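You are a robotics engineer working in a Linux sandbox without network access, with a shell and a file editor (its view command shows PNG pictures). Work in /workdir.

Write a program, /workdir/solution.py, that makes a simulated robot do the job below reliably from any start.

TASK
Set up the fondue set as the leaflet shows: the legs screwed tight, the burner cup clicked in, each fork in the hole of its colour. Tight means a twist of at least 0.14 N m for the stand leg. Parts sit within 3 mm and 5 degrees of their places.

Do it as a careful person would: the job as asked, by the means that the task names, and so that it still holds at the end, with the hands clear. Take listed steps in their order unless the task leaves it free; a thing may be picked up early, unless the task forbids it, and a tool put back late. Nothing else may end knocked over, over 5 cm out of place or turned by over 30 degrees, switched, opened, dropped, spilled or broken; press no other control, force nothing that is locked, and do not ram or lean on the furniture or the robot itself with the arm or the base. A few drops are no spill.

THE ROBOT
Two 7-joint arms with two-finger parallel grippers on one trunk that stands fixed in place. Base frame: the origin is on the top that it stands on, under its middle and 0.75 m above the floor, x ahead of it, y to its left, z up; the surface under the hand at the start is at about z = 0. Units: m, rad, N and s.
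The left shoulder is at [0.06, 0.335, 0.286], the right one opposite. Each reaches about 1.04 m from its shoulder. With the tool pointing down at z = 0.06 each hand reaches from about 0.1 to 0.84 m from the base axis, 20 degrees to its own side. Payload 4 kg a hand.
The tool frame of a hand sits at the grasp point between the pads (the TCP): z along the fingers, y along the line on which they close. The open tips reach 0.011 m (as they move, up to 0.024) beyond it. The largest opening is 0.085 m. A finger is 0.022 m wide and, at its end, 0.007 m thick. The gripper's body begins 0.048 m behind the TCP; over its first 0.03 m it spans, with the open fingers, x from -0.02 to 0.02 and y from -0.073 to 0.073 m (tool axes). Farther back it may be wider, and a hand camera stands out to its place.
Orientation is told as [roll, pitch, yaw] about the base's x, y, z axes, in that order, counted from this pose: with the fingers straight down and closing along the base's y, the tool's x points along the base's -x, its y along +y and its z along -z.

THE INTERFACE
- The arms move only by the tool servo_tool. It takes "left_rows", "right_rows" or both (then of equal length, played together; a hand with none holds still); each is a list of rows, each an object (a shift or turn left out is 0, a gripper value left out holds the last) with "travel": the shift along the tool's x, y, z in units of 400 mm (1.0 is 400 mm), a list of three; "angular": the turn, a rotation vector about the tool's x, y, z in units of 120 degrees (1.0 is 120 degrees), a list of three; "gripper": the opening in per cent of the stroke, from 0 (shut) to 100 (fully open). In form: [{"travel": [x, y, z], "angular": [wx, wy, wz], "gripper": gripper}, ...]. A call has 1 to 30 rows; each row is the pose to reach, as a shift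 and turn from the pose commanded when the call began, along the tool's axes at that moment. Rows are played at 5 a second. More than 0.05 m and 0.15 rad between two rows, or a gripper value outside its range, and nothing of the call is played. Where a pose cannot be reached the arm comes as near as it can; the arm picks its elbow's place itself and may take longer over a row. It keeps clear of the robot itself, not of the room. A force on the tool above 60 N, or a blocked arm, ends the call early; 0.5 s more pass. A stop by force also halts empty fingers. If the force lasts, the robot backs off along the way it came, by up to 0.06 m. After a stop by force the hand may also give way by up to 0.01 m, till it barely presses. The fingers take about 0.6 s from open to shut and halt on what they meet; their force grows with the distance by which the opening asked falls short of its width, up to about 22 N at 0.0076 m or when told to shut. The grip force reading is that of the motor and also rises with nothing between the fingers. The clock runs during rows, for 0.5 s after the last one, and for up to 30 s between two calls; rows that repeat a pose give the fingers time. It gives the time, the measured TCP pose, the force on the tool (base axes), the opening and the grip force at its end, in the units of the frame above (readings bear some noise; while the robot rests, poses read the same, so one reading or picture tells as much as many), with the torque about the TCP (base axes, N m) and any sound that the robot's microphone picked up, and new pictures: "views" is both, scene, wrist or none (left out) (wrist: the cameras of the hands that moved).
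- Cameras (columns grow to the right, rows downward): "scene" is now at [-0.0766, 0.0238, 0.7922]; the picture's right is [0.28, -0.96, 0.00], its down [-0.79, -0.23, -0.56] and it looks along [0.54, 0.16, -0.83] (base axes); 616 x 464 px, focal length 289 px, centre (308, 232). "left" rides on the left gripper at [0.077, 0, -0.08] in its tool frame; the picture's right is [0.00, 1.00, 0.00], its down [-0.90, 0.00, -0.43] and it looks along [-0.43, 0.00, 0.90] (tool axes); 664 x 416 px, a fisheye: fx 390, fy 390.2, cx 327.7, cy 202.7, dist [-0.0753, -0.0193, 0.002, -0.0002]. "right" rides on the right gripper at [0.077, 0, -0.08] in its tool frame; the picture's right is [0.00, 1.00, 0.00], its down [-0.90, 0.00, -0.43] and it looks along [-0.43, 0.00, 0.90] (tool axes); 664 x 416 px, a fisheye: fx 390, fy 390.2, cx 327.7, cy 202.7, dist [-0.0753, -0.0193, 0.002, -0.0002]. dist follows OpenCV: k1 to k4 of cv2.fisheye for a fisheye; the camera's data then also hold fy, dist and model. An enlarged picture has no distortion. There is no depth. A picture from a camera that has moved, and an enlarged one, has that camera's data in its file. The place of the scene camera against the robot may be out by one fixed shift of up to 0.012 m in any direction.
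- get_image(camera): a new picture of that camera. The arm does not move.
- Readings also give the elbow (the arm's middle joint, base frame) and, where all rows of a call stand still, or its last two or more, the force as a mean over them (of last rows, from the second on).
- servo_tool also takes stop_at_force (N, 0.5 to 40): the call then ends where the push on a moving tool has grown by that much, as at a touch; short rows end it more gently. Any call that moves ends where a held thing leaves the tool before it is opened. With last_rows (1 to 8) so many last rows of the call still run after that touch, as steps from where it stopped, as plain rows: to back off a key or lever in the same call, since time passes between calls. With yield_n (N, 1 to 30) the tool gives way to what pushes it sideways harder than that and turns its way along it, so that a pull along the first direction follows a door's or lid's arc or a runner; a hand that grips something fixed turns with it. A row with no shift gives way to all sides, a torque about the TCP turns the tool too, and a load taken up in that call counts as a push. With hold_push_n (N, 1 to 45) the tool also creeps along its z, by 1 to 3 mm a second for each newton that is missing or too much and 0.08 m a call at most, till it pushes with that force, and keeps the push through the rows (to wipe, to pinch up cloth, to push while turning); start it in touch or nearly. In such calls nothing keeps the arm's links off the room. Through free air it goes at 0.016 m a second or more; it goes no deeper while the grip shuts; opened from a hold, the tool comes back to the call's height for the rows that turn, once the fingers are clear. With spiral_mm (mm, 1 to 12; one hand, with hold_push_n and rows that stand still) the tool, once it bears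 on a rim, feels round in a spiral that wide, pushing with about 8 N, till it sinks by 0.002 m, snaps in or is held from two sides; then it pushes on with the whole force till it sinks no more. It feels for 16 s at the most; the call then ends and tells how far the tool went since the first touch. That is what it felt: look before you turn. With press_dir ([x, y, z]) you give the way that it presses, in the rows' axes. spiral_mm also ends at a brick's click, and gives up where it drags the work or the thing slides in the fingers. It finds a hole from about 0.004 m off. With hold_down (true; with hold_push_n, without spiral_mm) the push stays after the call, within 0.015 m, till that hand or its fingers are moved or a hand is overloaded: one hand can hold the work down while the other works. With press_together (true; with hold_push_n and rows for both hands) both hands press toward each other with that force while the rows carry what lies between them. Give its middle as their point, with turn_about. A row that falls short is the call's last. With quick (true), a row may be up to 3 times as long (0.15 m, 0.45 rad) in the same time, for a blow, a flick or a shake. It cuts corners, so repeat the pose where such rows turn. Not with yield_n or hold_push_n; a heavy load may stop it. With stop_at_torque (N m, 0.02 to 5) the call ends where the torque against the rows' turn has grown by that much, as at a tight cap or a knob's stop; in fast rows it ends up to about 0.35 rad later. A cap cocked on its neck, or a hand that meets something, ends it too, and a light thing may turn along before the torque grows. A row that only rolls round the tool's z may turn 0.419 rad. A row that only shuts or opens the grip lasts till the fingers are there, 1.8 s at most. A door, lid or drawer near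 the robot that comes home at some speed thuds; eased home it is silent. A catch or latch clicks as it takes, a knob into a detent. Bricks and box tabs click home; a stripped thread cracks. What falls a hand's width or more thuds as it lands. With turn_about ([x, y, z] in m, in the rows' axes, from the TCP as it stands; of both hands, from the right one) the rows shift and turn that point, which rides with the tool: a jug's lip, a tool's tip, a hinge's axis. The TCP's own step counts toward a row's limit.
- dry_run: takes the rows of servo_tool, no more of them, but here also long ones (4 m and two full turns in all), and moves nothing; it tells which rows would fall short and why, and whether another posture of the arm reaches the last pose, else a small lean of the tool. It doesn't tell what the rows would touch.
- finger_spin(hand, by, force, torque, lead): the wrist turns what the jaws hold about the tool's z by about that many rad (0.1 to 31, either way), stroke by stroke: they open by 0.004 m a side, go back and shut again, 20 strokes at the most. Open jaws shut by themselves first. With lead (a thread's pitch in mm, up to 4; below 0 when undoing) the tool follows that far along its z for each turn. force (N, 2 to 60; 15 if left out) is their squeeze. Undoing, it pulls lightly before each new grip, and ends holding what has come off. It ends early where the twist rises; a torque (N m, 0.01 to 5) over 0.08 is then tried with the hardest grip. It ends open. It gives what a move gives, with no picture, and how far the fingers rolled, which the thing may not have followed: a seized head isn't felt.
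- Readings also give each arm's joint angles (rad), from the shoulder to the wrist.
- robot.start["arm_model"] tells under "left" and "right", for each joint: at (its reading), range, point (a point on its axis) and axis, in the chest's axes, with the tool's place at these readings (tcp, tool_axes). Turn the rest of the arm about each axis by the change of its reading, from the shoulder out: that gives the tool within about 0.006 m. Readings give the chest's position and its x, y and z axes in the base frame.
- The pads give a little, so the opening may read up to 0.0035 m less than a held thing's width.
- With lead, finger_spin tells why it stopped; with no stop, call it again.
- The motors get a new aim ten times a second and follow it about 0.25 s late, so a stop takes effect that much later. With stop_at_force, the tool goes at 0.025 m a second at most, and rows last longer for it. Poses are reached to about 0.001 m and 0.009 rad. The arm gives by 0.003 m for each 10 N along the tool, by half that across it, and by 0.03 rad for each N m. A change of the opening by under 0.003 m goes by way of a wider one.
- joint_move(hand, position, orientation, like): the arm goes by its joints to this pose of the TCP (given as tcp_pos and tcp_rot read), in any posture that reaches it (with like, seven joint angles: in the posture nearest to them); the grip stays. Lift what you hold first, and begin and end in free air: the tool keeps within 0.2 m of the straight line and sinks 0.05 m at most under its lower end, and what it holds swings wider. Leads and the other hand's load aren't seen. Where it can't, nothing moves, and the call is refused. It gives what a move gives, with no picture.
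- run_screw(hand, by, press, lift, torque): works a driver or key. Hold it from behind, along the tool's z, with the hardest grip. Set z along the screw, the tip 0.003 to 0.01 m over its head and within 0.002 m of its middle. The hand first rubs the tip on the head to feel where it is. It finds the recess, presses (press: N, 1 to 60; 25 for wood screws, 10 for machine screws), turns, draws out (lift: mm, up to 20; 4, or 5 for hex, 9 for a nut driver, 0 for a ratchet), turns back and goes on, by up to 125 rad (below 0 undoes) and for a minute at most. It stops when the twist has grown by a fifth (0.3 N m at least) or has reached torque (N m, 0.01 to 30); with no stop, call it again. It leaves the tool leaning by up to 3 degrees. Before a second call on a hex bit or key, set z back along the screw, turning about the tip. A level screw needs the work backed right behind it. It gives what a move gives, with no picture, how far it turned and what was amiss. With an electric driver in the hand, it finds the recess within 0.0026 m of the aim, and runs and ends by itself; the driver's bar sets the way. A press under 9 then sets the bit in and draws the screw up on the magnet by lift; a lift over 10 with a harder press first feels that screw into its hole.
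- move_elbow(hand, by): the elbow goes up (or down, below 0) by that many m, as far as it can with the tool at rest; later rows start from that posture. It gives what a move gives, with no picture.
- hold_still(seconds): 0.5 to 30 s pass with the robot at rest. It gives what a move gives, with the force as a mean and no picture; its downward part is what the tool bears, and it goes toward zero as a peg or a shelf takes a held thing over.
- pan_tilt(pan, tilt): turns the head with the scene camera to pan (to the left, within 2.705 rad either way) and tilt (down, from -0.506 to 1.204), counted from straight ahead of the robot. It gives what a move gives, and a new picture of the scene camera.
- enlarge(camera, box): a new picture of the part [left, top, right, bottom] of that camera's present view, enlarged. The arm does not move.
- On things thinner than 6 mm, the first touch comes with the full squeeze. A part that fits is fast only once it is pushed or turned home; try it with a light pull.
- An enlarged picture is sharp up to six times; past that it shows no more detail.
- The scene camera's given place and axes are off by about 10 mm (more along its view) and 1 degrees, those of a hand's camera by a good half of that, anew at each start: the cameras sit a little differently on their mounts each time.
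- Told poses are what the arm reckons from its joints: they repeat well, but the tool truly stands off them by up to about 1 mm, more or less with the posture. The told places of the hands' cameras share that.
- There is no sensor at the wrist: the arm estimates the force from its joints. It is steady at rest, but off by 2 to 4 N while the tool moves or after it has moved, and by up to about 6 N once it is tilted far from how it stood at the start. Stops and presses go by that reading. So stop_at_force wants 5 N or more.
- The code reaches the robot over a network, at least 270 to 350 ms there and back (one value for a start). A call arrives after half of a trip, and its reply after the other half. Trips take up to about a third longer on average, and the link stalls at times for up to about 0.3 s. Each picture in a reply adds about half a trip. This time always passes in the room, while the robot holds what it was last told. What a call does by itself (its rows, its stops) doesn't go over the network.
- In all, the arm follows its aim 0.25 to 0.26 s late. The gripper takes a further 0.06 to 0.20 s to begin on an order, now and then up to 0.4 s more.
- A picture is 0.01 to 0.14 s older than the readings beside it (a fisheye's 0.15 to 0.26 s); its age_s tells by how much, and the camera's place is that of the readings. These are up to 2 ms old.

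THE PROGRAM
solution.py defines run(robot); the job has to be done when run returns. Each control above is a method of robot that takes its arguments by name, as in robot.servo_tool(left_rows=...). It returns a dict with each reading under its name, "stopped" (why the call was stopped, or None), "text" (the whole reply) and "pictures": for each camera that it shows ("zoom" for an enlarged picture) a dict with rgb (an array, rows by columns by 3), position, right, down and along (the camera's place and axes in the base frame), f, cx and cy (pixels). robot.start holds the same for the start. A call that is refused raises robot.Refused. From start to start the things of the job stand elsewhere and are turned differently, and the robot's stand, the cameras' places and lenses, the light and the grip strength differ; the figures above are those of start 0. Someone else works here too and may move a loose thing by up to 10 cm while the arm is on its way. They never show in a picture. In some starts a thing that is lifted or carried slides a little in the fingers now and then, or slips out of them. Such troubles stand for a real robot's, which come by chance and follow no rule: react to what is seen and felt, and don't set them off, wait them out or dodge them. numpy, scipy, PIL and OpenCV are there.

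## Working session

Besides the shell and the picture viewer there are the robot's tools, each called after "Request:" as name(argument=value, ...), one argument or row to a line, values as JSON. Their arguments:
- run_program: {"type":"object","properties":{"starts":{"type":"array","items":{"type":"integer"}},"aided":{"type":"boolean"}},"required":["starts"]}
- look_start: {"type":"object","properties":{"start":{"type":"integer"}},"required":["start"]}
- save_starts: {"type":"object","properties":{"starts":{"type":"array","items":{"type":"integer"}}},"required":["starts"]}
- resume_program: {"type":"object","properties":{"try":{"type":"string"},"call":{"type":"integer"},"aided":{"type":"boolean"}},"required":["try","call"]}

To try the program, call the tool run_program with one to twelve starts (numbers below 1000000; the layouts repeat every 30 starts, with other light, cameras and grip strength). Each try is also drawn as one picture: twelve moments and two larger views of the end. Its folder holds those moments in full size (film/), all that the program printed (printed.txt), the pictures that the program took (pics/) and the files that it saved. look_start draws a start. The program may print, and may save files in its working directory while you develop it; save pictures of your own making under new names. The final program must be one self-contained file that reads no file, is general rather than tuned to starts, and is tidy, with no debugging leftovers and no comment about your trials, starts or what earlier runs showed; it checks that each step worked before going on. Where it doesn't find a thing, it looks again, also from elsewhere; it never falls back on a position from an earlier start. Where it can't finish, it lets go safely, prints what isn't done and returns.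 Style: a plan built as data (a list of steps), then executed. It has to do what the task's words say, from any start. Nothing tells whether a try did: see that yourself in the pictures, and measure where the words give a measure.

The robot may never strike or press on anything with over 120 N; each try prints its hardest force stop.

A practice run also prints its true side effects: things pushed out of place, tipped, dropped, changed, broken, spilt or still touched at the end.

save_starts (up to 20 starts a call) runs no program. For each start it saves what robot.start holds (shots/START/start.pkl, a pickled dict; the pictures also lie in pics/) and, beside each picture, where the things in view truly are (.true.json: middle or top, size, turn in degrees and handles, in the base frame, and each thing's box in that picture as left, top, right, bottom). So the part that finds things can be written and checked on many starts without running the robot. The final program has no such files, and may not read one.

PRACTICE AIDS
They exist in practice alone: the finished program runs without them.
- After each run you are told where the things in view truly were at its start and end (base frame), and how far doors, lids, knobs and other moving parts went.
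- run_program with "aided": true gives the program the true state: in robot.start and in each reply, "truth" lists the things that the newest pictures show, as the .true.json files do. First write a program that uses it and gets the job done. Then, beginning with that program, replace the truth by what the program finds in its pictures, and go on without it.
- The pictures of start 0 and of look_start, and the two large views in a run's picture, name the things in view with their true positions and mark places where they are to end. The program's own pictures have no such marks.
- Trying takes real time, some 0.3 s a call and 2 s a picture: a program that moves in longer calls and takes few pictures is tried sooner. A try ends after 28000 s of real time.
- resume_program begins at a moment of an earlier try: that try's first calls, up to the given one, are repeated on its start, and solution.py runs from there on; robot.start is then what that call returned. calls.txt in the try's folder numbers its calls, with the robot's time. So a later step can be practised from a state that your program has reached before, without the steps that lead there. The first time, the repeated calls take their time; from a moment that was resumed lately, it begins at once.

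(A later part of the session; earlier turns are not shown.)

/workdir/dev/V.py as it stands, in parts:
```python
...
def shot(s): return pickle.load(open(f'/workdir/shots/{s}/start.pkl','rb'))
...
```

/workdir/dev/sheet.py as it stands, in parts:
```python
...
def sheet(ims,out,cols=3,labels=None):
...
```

```bash
cd /workdir && cat src/d_hand.py src/e_plan.py
```

```text
# ------------------------------------------------------------------------------ moving a hand

class Link:
    """Calls to the robot, and its latest readings."""

    def __init__(self, robot):
        self.robot = robot
        self.readings = robot.start

    def call(self, control, **arguments):
        try:
            reply = getattr(self.robot, control)(**arguments)
        except self.robot.Refused as refusal:
            raise Setback(f"{control} was refused: {refusal}") from None
        if "left_tcp_pos" in reply:
            self.readings = reply
        return reply


class Hand:
    """One arm with its gripper and camera."""

    def __init__(self, link, name):
        self.link, self.name = link, name
        start = link.robot.start
        self.arm = Arm(start["arm_model"][name], np.array(start["chest position"]))
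        self.lens = Lens(link, name, self.pose)
        self.chance = np.random.default_rng(0)

    def reading(self, key):
        return np.array(self.link.readings[f"{self.name}_{key}"])

    @property
    def pose(self):
        axes = Rotation.from_euler("xyz", self.reading("tcp_rot")).as_matrix()
        return frame(self.reading("tcp_pos"), axes) @ DOWN

    @property
    def posture(self):
        return self.reading("joint angles")

    @property
    def opening(self):
        return float(self.reading("opening"))

    def solids(self, posture):
        """This arm as an obstacle for the other one."""
        points, _, tool = (a[0] for a in self.arm.forward(posture[None]))
        palm = apply(tool, [[0, 0, -0.06]])[0]
        return [capsule(points[1], points[3], 0.07), capsule(points[3], points[5], 0.07),
                capsule(points[5], palm, 0.07), Solid(shift(*palm), (0, 0, 0), skin=0.12)]

    # -- planning

    def options(self, poses, obstacles):
        """Postures for the first pose from which all poses are reached, and what each costs."""
        nothing = np.zeros((0, 7)), np.zeros(0)
        found = [self.arm.postures(pose) for pose in poses]
        if any(f is None for f in found):
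            return nothing
        postures, links = np.array([f[0] for f in found]), np.array([f[1] for f in found])
        slack = self.arm.slack(postures).min(0)
        usable = (slack.min(-1) > 0.08) & (np.abs(postures - postures[0]).max((0, 3)) < 1.3)
        if not usable.any():
            return nothing
        gaps = obstacles.gaps(links.reshape(-1, 4), 0.08).reshape(links.shape[:3]).min((0, 2))
        usable &= gaps > 0
        cost = (np.maximum(0.6 - slack[..., [0, 2, 4, 6]], 0).sum(-1) * 2
                + np.maximum(0.25 - slack[..., [1, 3, 5]], 0).sum(-1) * 3
                + np.abs(SWIVELS) * 0.7 + np.maximum(0.06 - gaps, 0) * 15
                + np.maximum(0.4 - np.abs(postures[..., 5]).min(0), 0) * 3)
        return postures[0][usable], cost[usable]

    def margin(self, start, end, balls, obstacles, enough):
        """The least gap on the joints' straight way between two postures."""
        count = 1 + int(np.abs(end - start).max() / 0.05)
        points, _, tools = self.arm.forward(np.linspace(start, end, count + 1))
        least = obstacles.gaps(link_balls(self.arm.shoulder, points[:, 3], points[:, 5]).reshape(-1, 4)).min()
        for k in np.argsort(np.abs(np.arange(count + 1) - count / 2)):
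            if least < enough:
                break
            least = min(least, obstacles.gaps(carried(tools[k], balls)).min())
        return least

    def route(self, goal, balls, obstacles):
        """Postures to pass on a free way from the present posture to the goal."""
        start = self.posture
        need = min(0.02, *(self.margin(q, q, balls, obstacles, -1) - 0.003 for q in (start, goal)))

        def free(*postures):
            return all(self.margin(a, b, balls, obstacles, need) >= need for a, b in zip(postures, postures[1:]))

        if free(start, goal):
            return [goal]
        ends = self.arm.forward(np.array([start, goal]))[2]
        for height in (0.05, 0.1, 0.16):
            above = [self.arm.settle(q, raised(end, height)) for q, end in zip((start, goal), ends)]
            if self.arm.slack(np.array(above)).min() > 0.04:
                for way in ([above[0]], [above[1]], above):
                    if free(start, *way, goal):
                        return way + [goal]
        for spread in np.linspace(0.15, 0.7, 250):
            via = start + self.chance.uniform(0.2, 0.8) * (goal - start) + self.chance.normal(0, spread, 7)
            if self.arm.slack(via).min() > 0.1 and free(via, via) and free(start, via, goal):
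                return [via, goal]
        raise Setback(f"no free way for the {self.name} hand")

    # -- moving

    def swing(self, goal, depth=0):
        """Go to a posture by the joints, in pieces that keep the tool near a straight line."""
        start = self.posture
        tools = self.arm.forward(np.linspace(start, goal, 9))[2]
        places = tools[:, :3, 3]
        bow = np.linalg.norm(places - np.linspace(places[0], places[-1], 9), axis=1).max()
        sag = min(places[0, 2], places[-1, 2]) - places[:, 2].min()
        if depth >= 3 or (bow < 0.1 and sag < 0.025 and np.abs(goal - start).max() < 2.4):
            rpy = Rotation.from_matrix((tools[-1] @ DOWN)[:3, :3]).as_euler("xyz")
            try:
                reply = self.link.call("joint_move", hand=self.name, position=places[-1].tolist(),
                                       orientation=rpy.tolist(), like=goal.tolist())
            except Setback:
                if depth >= 3:
                    raise
            else:
                if reply["stopped"]:
                    raise Setback(f"the {self.name} arm was stopped: {reply['stopped']}")
                return
        self.swing((start + goal) / 2, depth + 1)
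        self.swing(goal, depth + 1)

    def travel(self, pose, posture, balls, obstacles):
        for via in self.route(self.arm.settle(posture, pose), balls, obstacles):
            self.swing(via)

    def rows(self, rows, **how):
        return self.link.call("servo_tool", **{f"{self.name}_rows": rows}, views="none", **how)

    def slide(self, goal, step=0.025, **how):
        """Move the tool in a straight line; the reply tells whether something stopped it."""
        while True:
            way = untwist(inverse(self.pose) @ goal)
            count = max(1, math.ceil(np.linalg.norm(way[:3]) / step), math.ceil(np.linalg.norm(way[3:]) / 0.1))
            rows = [{"travel": (way[:3] * k / count / 0.4).tolist(), "angular": (way[3:] * k / count / THIRD).tolist()}
                    for k in range(1, min(count, 30) + 1)]
            reply = self.rows(rows, **how)
            if count <= 30 or reply["stopped"] or "out of reach" in reply["text"]:
                return reply

    def go(self, goal, step=0.025, **how):
        """Move in a straight line through free air and make sure of arriving."""
        reply = self.slide(goal, step, **how)
        distance, angle = apart(self.pose, goal)
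        if distance > 0.004 or angle > 0.03:
            raise Setback(f"the {self.name} hand fell short by {distance:.3f} m: {reply['stopped'] or 'no stop'}")

    def steady(self, goal):
        """Go to a pose and trim away what the arm's sag leaves over."""
        self.go(goal)
        for _ in range(2):
            distance, angle = apart(self.pose, goal)
            if distance > 0.0003 or angle > 0.003:
                self.slide(goal)

    def grip(self, opening):
        return self.rows([{"gripper": float(np.clip(100 * opening / STROKE, 0, 100))}])


# ------------------------------------------------------------------------------ choosing grasps

TRAVEL_HEIGHT = 0.125   # what is carried stays above this, and so above every loose part
TILTS = (0.0, 0.2, -0.2, 0.38, -0.38, 0.55, -0.55, 0.75, -0.75)


@dataclass
class Choice:
    """A tool pose at a part, and the posture in which the hand waits near it."""
    cost: float
    hand: Hand
    tool: np.ndarray
    waiting: np.ndarray
    posture: np.ndarray


def backed(tool, least=0.09):
    """The tool drawn back along its axis, to where its camera sees what it worked on."""
    rise = max(-tool[2, 2], 0.5)
    return tool @ shift(z=-min(max(least, (TRAVEL_HEIGHT + 0.025 - tool[2, 3]) / rise), 0.16))


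def between(a, b):
    return [frame(a[:3, 3] + k * (b[:3, 3] - a[:3, 3]), a[:3, :3]) for k in (0.12, 0.27, 0.45, 0.7, 1.0)]


def rise_from(kind, pose):
    """How far a part is lifted to be carried off, or held over its place."""
    lowest = carried(pose, kind.balls())[:, 2].min()
    return max(TRAVEL_HEIGHT + 0.015 - lowest, kind.depth + 0.035 if lean(pose) < 1 else 0)


def rate(hand, tool, waiting, other, balls, obstacles):
    """Choices for a tool pose that is reached from one pose and left for another."""
    postures, costs = hand.options([waiting, tool, other], obstacles)
    if not len(costs):
        return []
    gap = 1.0
    for pose in [tool] + between(tool, waiting) + between(tool, other):
        gap = min(gap, obstacles.gaps(carried(pose, balls), 0.02).min())
        if gap < 0.001:
            return []
    costs = costs + 120 * max(0.014 - gap, 0)
    return [Choice(costs[k], hand, tool, waiting, postures[k]) for k in np.argsort(costs)[:8]]


def pick_choices(hand, part, tool, obstacles):
    hold = part.kind.hold
    balls = gripper_balls(hold.width + hold.slack)
    own = Obstacles(part.solids() + [box((-2, 2), (-2, 2), (-1, 0))])
    if min(own.gaps(carried(pose, balls)).min() for pose in [tool] + between(tool, backed(tool))[:2]) < 0.0008:
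        return []
    return rate(hand, tool, backed(tool), raised(tool, rise_from(part.kind, part.pose)), balls, obstacles)


def place_choices(hand, kind, tool, rise, obstacles):
    balls = gripper_balls(kind.hold.width + min(kind.hold.slack, 0.012))
    return rate(hand, tool, raised(tool, rise), backed(tool), balls, obstacles)


def effort(postures, other):
    """What it costs to go from each of some postures to another."""
    way = np.abs(np.asarray(postures) - other)
    return 0.12 * way.max(-1) + 0.1 * way[..., :6].sum(-1)


def best_carry(hand, part, goal, obstacles, banned, limit):
    """The cheapest grasp, under a cost limit, with which the hand can bring the part to its goal."""
    best, known = None, {}
    rise = rise_from(part.kind, goal)
    for tilt in TILTS:
        extra = 3.0 * abs(tilt) if lean(part.pose) < 1 else 2.0 * abs(tilt - 0.35)
        if extra >= limit:
            continue
        for tool in grasps(part, tilt):
            if any(hand is h and apart(tool, pose)[1] < 0.15 for h, pose in banned):
                continue
            picks = pick_choices(hand, part, tool, obstacles)
            if not picks or picks[0].cost + extra >= limit:
                continue
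            places = []
            for angle in part.kind.turns:
                pose = goal @ turn(Z, angle) @ inverse(part.pose) @ tool
                key = (np.round(pose, 3) + 0.0).tobytes()
                if key not in known:
                    known[key] = place_choices(hand, part.kind, pose, rise, obstacles)
                places += known[key]
            if not places:
                continue
            postures, costs = np.array([c.posture for c in places]), np.array([c.cost for c in places])
            for pick in picks:
                pick.cost += extra + effort(hand.posture, pick.posture) + (costs + effort(postures, pick.posture)).min()
                if pick.cost < limit:
                    best, limit = pick, pick.cost
    return best


def best_place(hand, kind, held, goal, obstacles):
    """The cheapest way for the hand to bring the part that it holds to its goal."""
    rise = rise_from(kind, goal)
    choices = [choice for angle in kind.turns
               for choice in place_choices(hand, kind, goal @ turn(Z, angle) @ inverse(held), rise, obstacles)]
    return min(choices, key=lambda c: c.cost + effort(hand.posture, c.posture), default=None)
```

```bash
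cd /workdir; cat dev/logger.py dev/x1.py dev/V.py dev/f1.py dev/build.sh dev/sh.py dev/lay.py
```

```text
import pickle, time, os
np.set_printoptions(precision=4,suppress=True,linewidth=220)
_OUT=open('out.txt','w',buffering=1); _LOG=open('calls.pk','wb'); _N=[0]; TRUTH={}
def P(*a): print(*a,file=_OUT)
_call=Link.call
def _logged(self,control,**k):
    _N[0]+=1
    try: r=_call(self,control,**k)
    except Setback as e: P(' #',_N[0],'REFUSED',str(e)[:200]); raise
    rec={a:v for a,v in r.items() if a not in('pictures','arm_model')}
    rec['cams']={c:{a:v for a,v in p.items() if a!='rgb'} for c,p in r.get('pictures',{}).items()}
    pickle.dump((_N[0],control,k,rec),_LOG); _LOG.flush()
    if 'truth' in r: TRUTH['now']=r['truth']
    keep=[l.replace('the force on the tool changed by as much as was asked','force').split('; the commanded')[0][:150] for l in r['text'].split('\n') if l and not l.startswith(('left_','right_','chest','head','clock')) and 'joints allow' not in l and ' times' not in l]
    if keep and control not in('get_image','enlarge'): P(' #',_N[0],control,r.get('clock'),' | '.join(keep))
    return r
Link.call=_logged
import pickle
class Lens:
    def __init__(s,*a): pass
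np.set_printoptions(precision=4,suppress=True,linewidth=200)
KN={'stand leg':LEG,'burner cup':CUP,'fuel tin':TIN,'burner damper':DAMPER,'pot ring':RING,'fondue pot':POT,'dip crock':CROCK,'fondue lid':LID}
def truth_pose(t):
    k=KN.get(t['name'],FORK); c=np.array(t['centre']); yaw=np.radians(t['yaw'])
    if k is FORK: return k,shift(*c)@turn(Z,yaw)@turn(X,-np.radians(t['tilt']))@shift(z=-0.0885)
    T=shift(c[0],c[1],t['foot_top_z'][0])@turn(Z,yaw)
    if k is POT: T=T@shift(-0.032)
    if k is RING: T=T@turn(Z,np.pi/2)@shift(-0.0185)
    return k,T
LOG=[]
def room(board):
    middle = shift(*apply(board, [0, -0.0425, 0]))
    solids = [box((-2, 2), (-1.6, -0.595), (-1, 2)), box((0.33, 1.3), (-2, 2), (-1, 2)), box((-0.3, 0.4), (0.595, 1.3), (-1, 0.19))]
    solids += [box((0.125 + 0.25 * z, 0.26), (-0.14, 0.3), (0, z + 0.04)) for z in np.arange(0, 0.3, 0.04)]
    return [solid.at(middle) for solid in solids] + STAND
def run(robot):
    try: main(robot)
    finally:
        pickle.dump(LOG,open('log.pkl','wb'))
def main(robot):
    robot.start['arm_model']=MODEL
    robot.start['pictures']={'left':0,'right':0}; robot.start['chest position']=[0,0,.2858]
    link=Link(robot); hands={h:Hand(link,h) for h in ('left','right')}
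    def snap(cam,tag,box=(92,160,572,260),names=()):
        r=link.call('enlarge',camera=cam,box=list(box))
        LOG.append(dict(tag=tag,pic=r['pictures']['zoom'],read={k:v for k,v in link.readings.items() if k not in('pictures','arm_model')},own={k:v for k,v in r.items() if k!='pictures'}))
        P('   pic',len(LOG)-1,tag,[(t['name'],t['centre'],t['yaw'],t['tilt'],t['foot_top_z']) for t in r.get('truth',[]) if t['name'] in names])
        return r
    def say(r,h,tag):
        keep=[l for l in r['text'].split('\n') if not l.startswith(('left_','right_','chest','head','clock')) and 'joints allow' not in l]
        P(tag,r['clock'],h.pose[:3,3],'F',h.reading('wrist_force'),'op',h.opening,h.reading('grasp_force'))
    T={}
    for cam in ('scene','left','right'):
        for t in link.call('get_image',camera=cam)['truth']: T[t['name'],tuple(t['centre'])]=t
    parts=[Part(t['name'],*truth_pose(t)) for t in T.values() if 'base' not in t['name']]
    legs=np.array([p.pose[:3,3] for p in parts if p.kind is LEG]); P(legs,[t for t in T.values() if 'base' in t['name']])
    c=legs.mean(0); yaw=np.mean([(heading(l-c)+0.5)%THIRD-0.5 for l in legs]); B=shift(c[0],c[1])@turn(Z,yaw); P('B',c,yaw)
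    park={}
    def fixed(without): return room(B)+[x.at(B) for x in BOARD.solids]+[x for o in parts if o is not without for x in o.solids()]
    for n,y,yw in (('left',0.42,-1.57),('right',-0.58,1.57)):
        pose=shift(0.36,y,0.3)@turn(Z,np.pi if n=='left' else 1.57)@DOWN
        q,cost=hands[n].options([pose],Obstacles(fixed(None))); park[n]=(pose,q[np.argmin(cost+effort(q,hands[n].posture))])
    other=lambda h:hands['left' if h.name=='right' else 'right']
    slab=[box((-2,2),(-2,2),(-1,0.1))]
    def goto(h,pose,q,part=None,held=None):
        balls=gripper_balls(h.opening)
        if held is not None: balls=np.vstack([balls,carried(held,part.kind.balls())])
        h.travel(pose,q,balls,Obstacles(fixed(part if held is not None else None)+other(h).solids(other(h).posture)+slab))
    goals=[('burner cup',shift(z=.018)),('fuel tin',shift(z=.021)),('burner damper',shift(z=.054)),('pot ring',shift(z=.0965)),('fondue pot',shift(z=.105)@turn(Z,1.92)),('dip crock',shift(z=.12)),('fondue lid',shift(z=.172))]+[(c+' fondue fork',shift(*h)@shift(z=.027)) for c,h in zip(FORK_COLOURS[:2],HOLES)]
    below=None; goals=goals[3:]
    while goals:
        name,g=goals.pop(0)
        p=[p for p in parts if p.name==name][0]; k=p.kind; goal=B@g
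        if k is POT: goal[2,3]=below+0.008
        if k is CROCK: goal[2,3]=below+0.0145
        if k is LID: goal[2,3]=below+0.052
        obs={n:Obstacles(fixed(p)+other(h).solids(park[other(h).name][1])) for n,h in hands.items()}
        cs=[best_carry(h,p,goal,obs[n],[],20) for n,h in hands.items()]
        c=min([c for c in cs if c],key=lambda c:c.cost); h=c.hand; o=other(h)
        P('==',name,h.name,round(c.cost,1),'tilt',round(np.pi-lean(c.tool),2))
        if apart(o.pose,park[o.name][0])[0]>0.02: goto(o,*park[o.name])
        h.grip(k.hold.width+k.hold.slack); goto(h,c.waiting,c.posture); snap(h.name,name+' look',names=[name])
        say(h.slide(c.tool@shift(z=-0.004),0.005,stop_at_force=9),h,'down'); h.steady(c.tool); say(h.grip(0),h,'grip')
        if h.opening<0.001:
            h.grip(k.hold.width+k.hold.slack); h.go(c.waiting)
            t=[t for t in snap(h.name,'again',(0,0,664,416),names=[name])['truth'] if t['name']==name][0]; p.pose=truth_pose(t)[1]; goals.insert(0,(name,g)); continue
        held=inverse(h.pose)@p.pose; snap(h.name,name+' gripped',names=[name])
        h.slide(raised(h.pose,0.02),0.005); say(h.slide(raised(c.tool,rise_from(k,p.pose))),h,'lift'); snap(h.name,name+' lifted',(60,200,604,300),names=[name])
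        c=best_place(h,k,held,goal,obs[h.name]); goto(h,c.waiting,c.posture,p,held); h.steady(c.waiting)
        P('expect',(h.pose@held)[:3,3]); snap(h.name,name+' over',(60,160,604,260),names=[name])
        if k in (FORK,RING,POT): 
            r=link.call('get_image',camera='scene')['pictures']['scene']; x=(apply(goal,[0,0,0.15 if k is FORK else 0.03])-r['position'])@np.array([r['right'],r['down'],r['along']]).T
            u,v=r['f']*x[0]/x[2]+r['cx'],r['f']*x[1]/x[2]+r['cy']; snap('scene',name+' scene',[int(u-52),int(v-39),int(u+52),int(v+39)])
        h.steady(raised(c.tool,k.depth+0.012)); snap(h.name,name+' near',(60,160,604,260),names=[name])
        r=h.slide(raised(c.tool,-0.012),0.002 if k is not FORK else 0.004,stop_at_force=7); say(r,h,'touch'); P('  part z',(h.pose@held)[2,3])
        if k is TIN and (h.pose@held)[2,3]>0.03:
            say(h.rows([{}]*5,hold_push_n=8 if k is TIN else 25,spiral_mm=3,press_dir=(-h.pose[2,:3]).tolist()),h,'spiral'); P('  part z',(h.pose@held)[2,3])
        p.pose=h.pose@held; h.grip(k.hold.width+min(k.hold.slack,0.012)); h.go(backed(h.pose),0.015)
        r=snap(h.name,name+' left',names=[name,'fondue base'])
        t=[t for t in r['truth'] if t['name']==name]
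        if t: below=t[0]['foot_top_z'][0]; p.pose[2,3]=below
        if k is FORK: h.go(raised(h.pose,0.06))
import sys,pickle,time,json,glob; sys.path.insert(0,'/workdir/dev')
from sheet import sheet
for f in ('a_base','a2_outline','b_parts','c_vision'): exec(open(f'/workdir/src/{f}.py').read())
np.set_printoptions(precision=2,suppress=True,linewidth=200)
def rpose(r,h): return frame(r[h+'_tcp_pos'],Rotation.from_euler('xyz',r[h+'_tcp_rot']).as_matrix())@DOWN
def lenses(start):
    class R: pass
    R.start=start; R.robot=R
    return {h:Lens(R,h,rpose(start,h) if h!='scene' else np.eye(4)) for h in ('left','right','scene')}
def shot(s): return pickle.load(open(f'/workdir/shots/{s}/start.pkl','rb'))
def draw(sightings,scale=1):
    im=cv2.resize(sightings[0].picture.rgb,None,fx=scale,fy=scale,interpolation=cv2.INTER_AREA if scale<1 else cv2.INTER_CUBIC)
    for s in sightings:
        s.measure(3); ok=(np.abs(s.misses())<1)&(s.strengths>3)
        for u,o in zip((s.pixels()+0.5)*scale-0.5,ok): cv2.circle(im,(int(u[0]*8),int(u[1]*8)),9,(0,255,0) if o else (255,0,255),-1,cv2.LINE_AA,3)
    return im
def old(run): return pickle.load(open(f'/workdir/runs/{run}/log.pkl','rb'))
def oldpic(e,LN):
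    p=e['pic']; r=e['read']
    h=min(('left','right'),key=lambda h:np.linalg.norm(np.array(r[h+'_tcp_pos'])-p['position']))
    if np.linalg.norm(np.array(r[h+'_tcp_pos'])-p['position'])>0.15: return Picture(p,LN['scene'])
    pic=Picture(p,LN[h],r[h+'_opening']); pic.opening=r[h+'_opening']; pic.hand=h; return pic
from V import *
LN=lenses(shot(3)); C=pickle.load(open('cam3.pkl','rb'))
print([untwist(LN[h].mount)*1000 for h in ('left','right')]); print([untwist(lenses(shot(s))['right'].mount)*1000 for s in (0,1,2)])
for c in 'LR': print(c,np.array([C[c+k] for k in 'xyzabc'])*1000)
ims=[]
def cal(pic):
    g=Guess(np.eye(4),[.005]*3+[.01]*3)
    s=Sighting(pic,finger_outline(pic.opening),lambda:pic.tool,camera=lambda:pic.told@g.pose)
    sh=lattice(.0012,.009*X,.009*Y,.009*Z); sc=s.scores(sh@pic.told[:3,:3].T,.0012); g.values[:3]=-sh[sc.argmax()]
    s.choose(); refine([s],[g],(6,6,4,3,2,2)); print(pic.hand,pic.opening,int(pic.focal),g.values*1000,round(s.support(),2),round(sc.max(),2)); return s
for e in old('007_start3'): ims.append(draw([cal(oldpic(e,LN))]))
for e in old('014_start3'):
    if 'look' in e['tag'] or 'left' in e['tag']: cal(oldpic(e,LN))
sheet([ims[4],ims[6]],'../v/a.png',2)
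#!/bin/bash
# usage: build.sh src-parts... (names in src or dev)
cd /workdir; : > solution.py
for f in "$@"; do if [ -f src/$f.py ]; then cat src/$f.py; else cat dev/$f.py; fi >> solution.py; done
python3 -m py_compile solution.py
import sys,pickle,cv2; sys.path.insert(0,'/workdir/dev')
from sheet import sheet
ims=[];lab=[]
for a in sys.argv[3:]:
    f,idx=a.split(':'); L=pickle.load(open(f'/workdir/runs/{f}/log.pkl','rb'))
    for i in idx.split(','):
        im=L[int(i)]['pic']['rgb']; s=int(sys.argv[2])/im.shape[1]; ims.append(cv2.resize(im,None,fx=s,fy=s,interpolation=cv2.INTER_AREA)); lab.append(i+' '+L[int(i)]['tag'])
sheet(ims,'/workdir/v/a.png',int(sys.argv[1]),lab)
import json,glob,pickle,numpy as np,cv2
def things(s):
    out={}
    for c in ('scene','left','right'):
        for t in json.load(open(f'/workdir/shots/{s}/pics/000_{c}.true.json'))['things']:
            out[(t['name'],tuple(t['centre']))]=t
    return list(out.values())
if __name__=='__main__':
    import collections
    for s in range(30):
        T=things(s); print(s,len(T),' '.join('%s(%.2f,%.2f)'%(t['name'].split()[-1] if 'fork' not in t['name'] else 'F%d'%t['yaw'],*t['centre'][:2]) for t in T if 'fork' not in t['name'] or 'blue' in t['name']))
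```

View /workdir/start0/pics/000_scene.png

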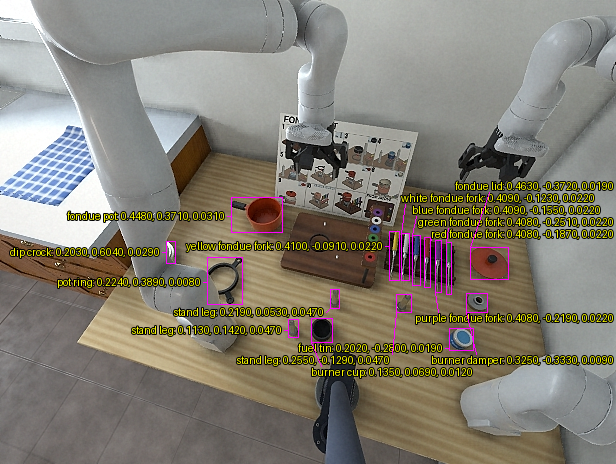

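```bash
cd /workdir/dev && python3 lay.py | cut -c1-260; python3 - <<'E'
import json
print(json.dumps(json.load(open('/workdir/shots/3/pics/000_scene.true.json')))[:1800])
print(open('/workdir/shots/3/pics/000_scene.json').read()); print(open('/workdir/shots/3/pics/000_left.json').read())
E
```

```text
0 16 F-91(0.41,-0.15) tin(0.20,-0.28) damper(0.33,-0.33) ring(0.22,0.39) pot(0.45,0.37) crock(0.20,0.60) lid(0.46,-0.37) leg(0.11,0.14) leg(0.22,0.05) leg(0.26,-0.13) cup(0.14,0.07)
1 16 F-89(0.38,-0.16) tin(0.24,-0.04) damper(0.29,-0.34) ring(0.32,0.36) pot(0.57,0.47) crock(0.18,0.54) lid(0.43,-0.39) leg(0.20,0.29) leg(0.22,-0.21) leg(0.11,0.06) cup(0.23,0.05)
2 16 F-89(0.41,-0.35) tin(0.17,-0.21) damper(0.19,-0.54) ring(0.19,0.18) pot(0.43,0.19) crock(0.25,0.39) lid(0.42,-0.58) leg(0.18,-0.11) leg(0.25,-0.34) leg(0.16,-0.05) cup(0.21,-0.41)
3 16 F-89(0.45,-0.47) tin(0.19,-0.36) damper(0.43,-0.71) ring(0.29,0.06) pot(0.46,0.08) crock(0.21,0.24) lid(0.12,-0.53) leg(0.14,0.00) leg(0.17,-0.13) leg(0.20,-0.23) cup(0.28,-0.43)
4 16 F-89(0.44,-0.40) tin(0.18,-0.57) damper(0.26,-0.35) ring(0.14,0.16) pot(0.56,0.30) crock(0.34,0.37) lid(0.43,-0.61) leg(0.26,-0.05) leg(0.13,-0.11) leg(0.34,0.09) cup(0.24,-0.46)
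5 16 F-101(0.42,-0.34) tin(0.20,-0.32) damper(0.28,-0.27) ring(0.31,0.23) pot(0.47,0.25) crock(0.30,0.40) lid(0.44,-0.56) leg(0.07,-0.06) leg(0.14,0.04) leg(0.13,-0.10) cup(0.05,-0.23)
6 16 F-88(0.40,-0.37) tin(0.22,-0.30) damper(0.17,-0.46) ring(0.18,0.13) pot(0.42,0.17) crock(0.25,0.33) lid(0.44,-0.61) leg(0.20,-0.12) leg(0.25,-0.10) leg(0.23,-0.04) cup(0.19,-0.21)
7 16 F-90(0.43,-0.36) tin(0.22,-0.33) damper(0.24,-0.24) ring(0.11,0.14) pot(0.41,0.18) crock(0.22,0.43) lid(0.28,-0.55) leg(0.28,0.08) leg(0.25,-0.07) leg(0.16,0.01) cup(0.16,-0.15)
8 16 F-78(0.36,-0.20) tin(0.57,-0.33) damper(0.15,-0.05) ring(0.30,0.37) pot(0.48,0.42) crock(0.14,0.48) lid(0.33,-0.42) leg(0.15,0.29) leg(0.17,0.12) leg(0.24,0.04) cup(0.17,-0.26)
9 16 F-85(0.40,-0.26) tin(0.19,-0.34) damper(0.30,-0.44) ring(0.30,0.26) pot(0.46,0.30) crock(0.25,0.43) lid(0.45,-0.47) leg(0.17,-0.01) leg(0.25,0.03) leg(0.18,0.10) cup(0.09,-0.15)
10 16 F-90(0.40,-0.46) tin(0.15,-0.55) damper(0.62,-0.60) ring(0.15,0.09) pot(0.44,0.11) crock(0.28,0.30) lid(0.29,-0.70) leg(0.23,-0.23) leg(0.16,-0.32) leg(0.23,-0.30) cup(0.17,-0.39)
11 16 F-115(0.45,-0.35) tin(0.25,-0.37) damper(0.13,-0.50) ring(0.29,0.22) pot(0.45,0.20) crock(0.48,0.41) lid(0.39,-0.57) leg(0.07,0.19) leg(0.24,-0.22) leg(0.24,0.03) cup(0.21,-0.07)
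12 16 F-90(0.40,-0.35) tin(0.07,-0.22) damper(0.55,-0.53) ring(0.22,0.16) pot(0.47,0.17) crock(0.39,0.40) lid(0.26,-0.56) leg(0.21,0.30) leg(0.27,-0.33) leg(0.23,-0.12) cup(0.23,-0.21)
13 16 F-97(0.34,-0.25) tin(0.12,-0.05) damper(0.51,-0.33) ring(0.27,0.26) pot(0.47,0.27) crock(0.19,0.45) lid(0.21,-0.48) leg(0.18,-0.19) leg(0.25,0.06) leg(0.14,0.13) cup(0.17,-0.31)
14 16 F-91(0.46,-0.39) tin(0.16,-0.13) damper(0.17,-0.34) ring(0.17,0.12) pot(0.40,0.20) crock(0.36,0.36) lid(0.54,-0.59) leg(0.24,-0.15) leg(0.25,-0.06) leg(0.14,-0.25) cup(0.29,-0.51)
15 16 F-90(0.43,-0.26) tin(0.12,-0.10) damper(0.18,-0.27) ring(0.30,0.25) pot(0.46,0.27) crock(0.24,0.48) lid(0.38,-0.49) leg(0.23,-0.06) leg(0.20,0.11) leg(0.12,0.19) cup(0.26,-0.20)
16 16 F-90(0.38,-0.21) tin(0.18,-0.20) damper(0.16,-0.03) ring(0.26,0.35) pot(0.41,0.32) crock(0.17,0.52) lid(0.19,-0.40) leg(0.16,0.21) leg(0.14,0.07) leg(0.04,0.22) cup(0.32,-0.41)
17 16 F-77(0.39,-0.40) tin(0.24,-0.51) damper(0.42,-0.61) ring(0.28,0.15) pot(0.52,0.26) crock(0.23,0.33) lid(0.09,-0.45) leg(0.10,0.00) leg(0.25,0.01) leg(0.22,-0.18) cup(0.13,-0.23)
18 16 F-91(0.40,-0.20) tin(0.38,-0.44) damper(0.52,-0.38) ring(0.27,0.35) pot(0.48,0.47) crock(0.28,0.55) lid(0.19,-0.43) leg(0.25,-0.06) leg(0.20,0.06) leg(0.19,-0.02) cup(0.23,-0.18)
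19 16 F-87(0.40,-0.24) tin(0.19,-0.08) damper(0.46,-0.41) ring(0.02,0.17) pot(0.42,0.34) crock(0.20,0.50) lid(0.17,-0.47) leg(0.22,0.30) leg(0.27,0.26) leg(0.21,0.36) cup(0.17,0.02)
20 16 F-97(0.34,-0.36) tin(0.18,-0.36) damper(0.03,-0.20) ring(0.28,0.25) pot(0.49,0.36) crock(0.22,0.43) lid(0.14,-0.49) leg(0.13,-0.10) leg(0.14,0.19) leg(0.14,0.30) cup(0.10,0.04)
21 16 F-90(0.43,-0.36) tin(0.28,-0.35) damper(0.49,-0.53) ring(0.31,0.17) pot(0.53,0.26) crock(0.31,0.38) lid(0.16,-0.48) leg(0.23,-0.28) leg(0.08,0.02) leg(0.06,0.15) cup(0.18,-0.06)
22 16 F-91(0.42,-0.15) tin(0.23,-0.07) damper(0.18,-0.26) ring(0.30,0.36) pot(0.47,0.37) crock(0.30,0.55) lid(0.50,-0.37) leg(0.22,0.20) leg(0.07,0.09) leg(0.25,0.13) cup(0.14,-0.15)
23 16 F-85(0.41,-0.26) tin(0.18,-0.24) damper(0.28,-0.26) ring(0.30,0.28) pot(0.46,0.31) crock(0.13,0.46) lid(0.22,-0.43) leg(0.18,0.18) leg(0.24,0.10) leg(0.17,-0.06) cup(0.08,-0.12)
24 16 F-126(0.42,-0.21) tin(0.17,0.02) damper(0.19,-0.12) ring(0.36,0.37) pot(0.54,0.50) crock(0.24,0.55) lid(0.33,-0.43) leg(0.20,0.10) leg(0.07,0.21) leg(0.17,0.31) cup(0.09,-0.22)
25 16 F-88(0.42,-0.31) tin(0.17,-0.07) damper(0.26,-0.37) ring(0.32,0.24) pot(0.47,0.20) crock(0.46,0.41) lid(0.46,-0.54) leg(0.25,-0.09) leg(0.13,-0.23) leg(0.15,0.10) cup(0.26,-0.28)
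26 16 F-91(0.38,-0.24) tin(0.09,-0.11) damper(0.19,-0.24) ring(0.20,0.31) pot(0.38,0.34) crock(0.13,0.54) lid(0.34,-0.45) leg(0.12,0.15) leg(0.18,-0.07) leg(0.25,-0.16) cup(0.10,-0.23)
27 16 F-89(0.40,-0.25) tin(0.27,-0.26) damper(0.10,-0.14) ring(0.32,0.24) pot(0.51,0.37) crock(0.30,0.46) lid(0.44,-0.47) leg(0.20,0.17) leg(0.16,0.24) leg(0.12,-0.03) cup(0.16,-0.27)
28 16 F-93(0.40,-0.26) tin(0.15,-0.29) damper(0.23,-0.20) ring(0.24,0.27) pot(0.46,0.32) crock(0.29,0.49) lid(0.48,-0.49) leg(0.25,-0.05) leg(0.19,0.12) leg(0.08,-0.14) cup(0.16,-0.03)
29 16 F-95(0.38,-0.14) tin(0.14,-0.13) damper(0.22,-0.12) ring(0.14,0.52) pot(0.41,0.43) crock(0.35,0.64) lid(0.20,-0.31) leg(0.13,0.25) leg(0.08,0.16) leg(0.20,0.01) cup(0.32,-0.38)
{"time_s": 0.0, "things": [{"name": "red fondue fork", "centre": [0.448, -0.504, 0.022], "size": [0.013, 0.013, 0.177], "yaw": -89.0, "tilt": 90, "foot_top_z": [0.016, 0.028], "box": [358, 148, 383, 182]}, {"name": "yellow fondue fork", "centre": [0.446, -0.408, 0.022], "size": [0.013, 0.013, 0.177], "yaw": -89.0, "tilt": 90, "foot_top_z": [0.016, 0.028], "box": [336, 156, 360, 190]}, {"name": "green fondue fork", "centre": [0.449, -0.568, 0.022], "size": [0.013, 0.013, 0.177], "yaw": -89.0, "tilt": 90, "foot_top_z": [0.016, 0.028], "box": [372, 144, 398, 177]}, {"name": "blue fondue fork", "centre": [0.447, -0.472, 0.022], "size": [0.013, 0.013, 0.177], "yaw": -89.0, "tilt": 90, "foot_top_z": [0.016, 0.028], "box": [351, 151, 375, 184]}, {"name": "white fondue fork", "centre": [0.447, -0.44, 0.022], "size": [0.013, 0.013, 0.177], "yaw": -89.0, "tilt": 90, "foot_top_z": [0.016, 0.028], "box": [344, 153, 368, 187]}, {"name": "purple fondue fork", "centre": [0.448, -0.536, 0.022], "size": [0.013, 0.013, 0.177], "yaw": -89.0, "tilt": 90, "foot_top_z":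 [0.016, 0.028], "box": [365, 146, 391, 180]}, {"name": "fuel tin", "centre": [0.19, -0.364, 0.019], "size": [0.045, 0.045, 0.038], "yaw": -53.0, "tilt": 0, "foot_top_z": [0.0, 0.038], "box": [364, 225, 380, 242]}, {"name": "burner damper", "centre": [0.43, -0.709, 0.009], "size": [0.052, 0.052, 0.018], "yaw": -1.0, "tilt": 0, "foot_top_z": [0.0, 0.018], "box": [410, 151, 423, 162]}, {"name": "pot ring", "centre": [0.287, 0.062, 0.008], "size": [0.151, 0.134, 0.016], "yaw": -85.0, "tilt": 0, "foot_top_z": [0.0, 0.016], "box": [222, 239, 269, 285]}, {"name": "fondue pot", "centre": [0.456, 0.081, 0.031], "size": [0.18, 0.116, 0.061], "yaw": 82.0, "tilt": 0, "foot_top_z": [0.0, 0.061], "box": [188, 191, 245, 227]}, {"name": "dip
{"position": [-0.0905, -0.0288, 0.7816], "right": [-0.383, -0.9238, 0.0], "down": [-0.8241, 0.3416, -0.4519], "along": [0.4174, -0.1731, -0.8921], "f": 256.8, "cx": 308.0, "cy": 232.0, "age_s": 0.029}
{"position": [0.4671, -0.0265, 0.3579], "right": [0.001, 1.0, -0.0018], "down": [0.9031, -0.0001, 0.4296], "along": [0.4296, -0.002, -0.9031], "f": 390.0, "cx": 327.7, "cy": 202.7, "fy": 390.2, "dist": [-0.0753, -0.0193, 0.002, -0.0002], "model": "fisheye", "age_s": 0.239}
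```

```bash
cd /workdir/dev && cat sheet.py && python3 - <<'E'
import sys; sys.path.insert(0,'.')
from V import *
ims=[shot(s)['pictures']['scene']['rgb'] for s in range(1,13)]
sheet(ims,'../v/a.png',3)
for s in range(0,30,3):
    st=shot(s); p=st['pictures']['scene']; print(s,st['head pan, tilt'],np.round(p['position'],3),p['f'],p['rgb'].shape,st['left_tcp_pos'],st['right_tcp_pos'], st['pictures']['left']['f'],st['pictures']['left']['rgb'].shape)
E
```

```text
import pickle,sys,cv2,numpy as np
def sheet(ims,out,cols=3,labels=None):
    H=max(i.shape[0] for i in ims); W=max(i.shape[1] for i in ims)
    rows=(len(ims)+cols-1)//cols
    S=np.zeros((rows*H,cols*W,3),np.uint8)
    for k,i in enumerate(ims):
        i=np.ascontiguousarray(i[:,:,::-1])
        if labels: cv2.putText(i,str(labels[k]),(4,16),0,0.55,(0,255,255),2)
        S[k//cols*H:k//cols*H+i.shape[0],k%cols*W:k%cols*W+i.shape[1]]=i
    cv2.imwrite(out,S)
if __name__=='__main__':
    L=pickle.load(open(sys.argv[1],'rb'))
    if len(sys.argv)==2:
        print([(i,e['tag']) for i,e in enumerate(L)])
    else:
        idx=[int(a) for a in sys.argv[3].split(',')]
        sheet([L[i]['pic']['rgb'] for i in idx],sys.argv[2],int(sys.argv[4]) if len(sys.argv)>4 else 2,[f"{i} {L[i]['tag']}" for i in idx])
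0 [0.279, 0.972] [-0.08  0.02  0.79] 289.2 (464, 616, 3) [0.4312, 0.1604, 0.2869] [0.5282, -0.2468, 0.262] 390.0 (416, 664, 3)
3 [-0.393, 1.101] [-0.09 -0.03  0.78] 256.8 (464, 616, 3) [0.5427, -0.0267, 0.2783] [0.3551, -0.5167, 0.3556] 390.0 (416, 664, 3)
6 [-0.145, 1.114] [-0.09 -0.01  0.78] 280.6 (464, 616, 3) [0.5364, -0.0859, 0.2599] [0.4348, -0.5606, 0.2758] 390.0 (416, 664, 3)
9 [0.079, 1.122] [-0.09  0.01  0.78] 268.8 (464, 616, 3) [0.4541, 0.0721, 0.255] [0.4347, -0.3258, 0.2601] 390.0 (416, 664, 3)
12 [-0.14, 1.086] [-0.08 -0.01  0.78] 252.8 (464, 616, 3) [0.5413, 0.0506, 0.3134] [0.4032, -0.3645, 0.3086] 390.0 (416, 664, 3)
15 [0.066, 1.175] [-0.09  0.    0.78] 312.6 (464, 616, 3) [0.3683, 0.0789, 0.3553] [0.3786, -0.2609, 0.3462] 390.0 (416, 664, 3)
18 [0.089, 1.079] [-0.08  0.01  0.78] 272.5 (464, 616, 3) [0.5356, 0.0924, 0.291] [0.443, -0.3151, 0.2948] 390.0 (416, 664, 3)
21 [-0.133, 1.127] [-0.09 -0.01  0.78] 293.1 (464, 616, 3) [0.3735, -0.0452, 0.2693] [0.4709, -0.57, 0.2602] 390.0 (416, 664, 3)
24 [0.138, 1.077] [-0.08  0.01  0.78] 301.9 (464, 616, 3) [0.4131, 0.2023, 0.3454] [0.4857, -0.2433, 0.2742] 390.0 (416, 664, 3)
27 [0.024, 1.077] [-0.08  0.    0.78] 311.1 (464, 616, 3) [0.3689, 0.0728, 0.3251] [0.4671, -0.2779, 0.3492] 390.0 (416, 664, 3)
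```

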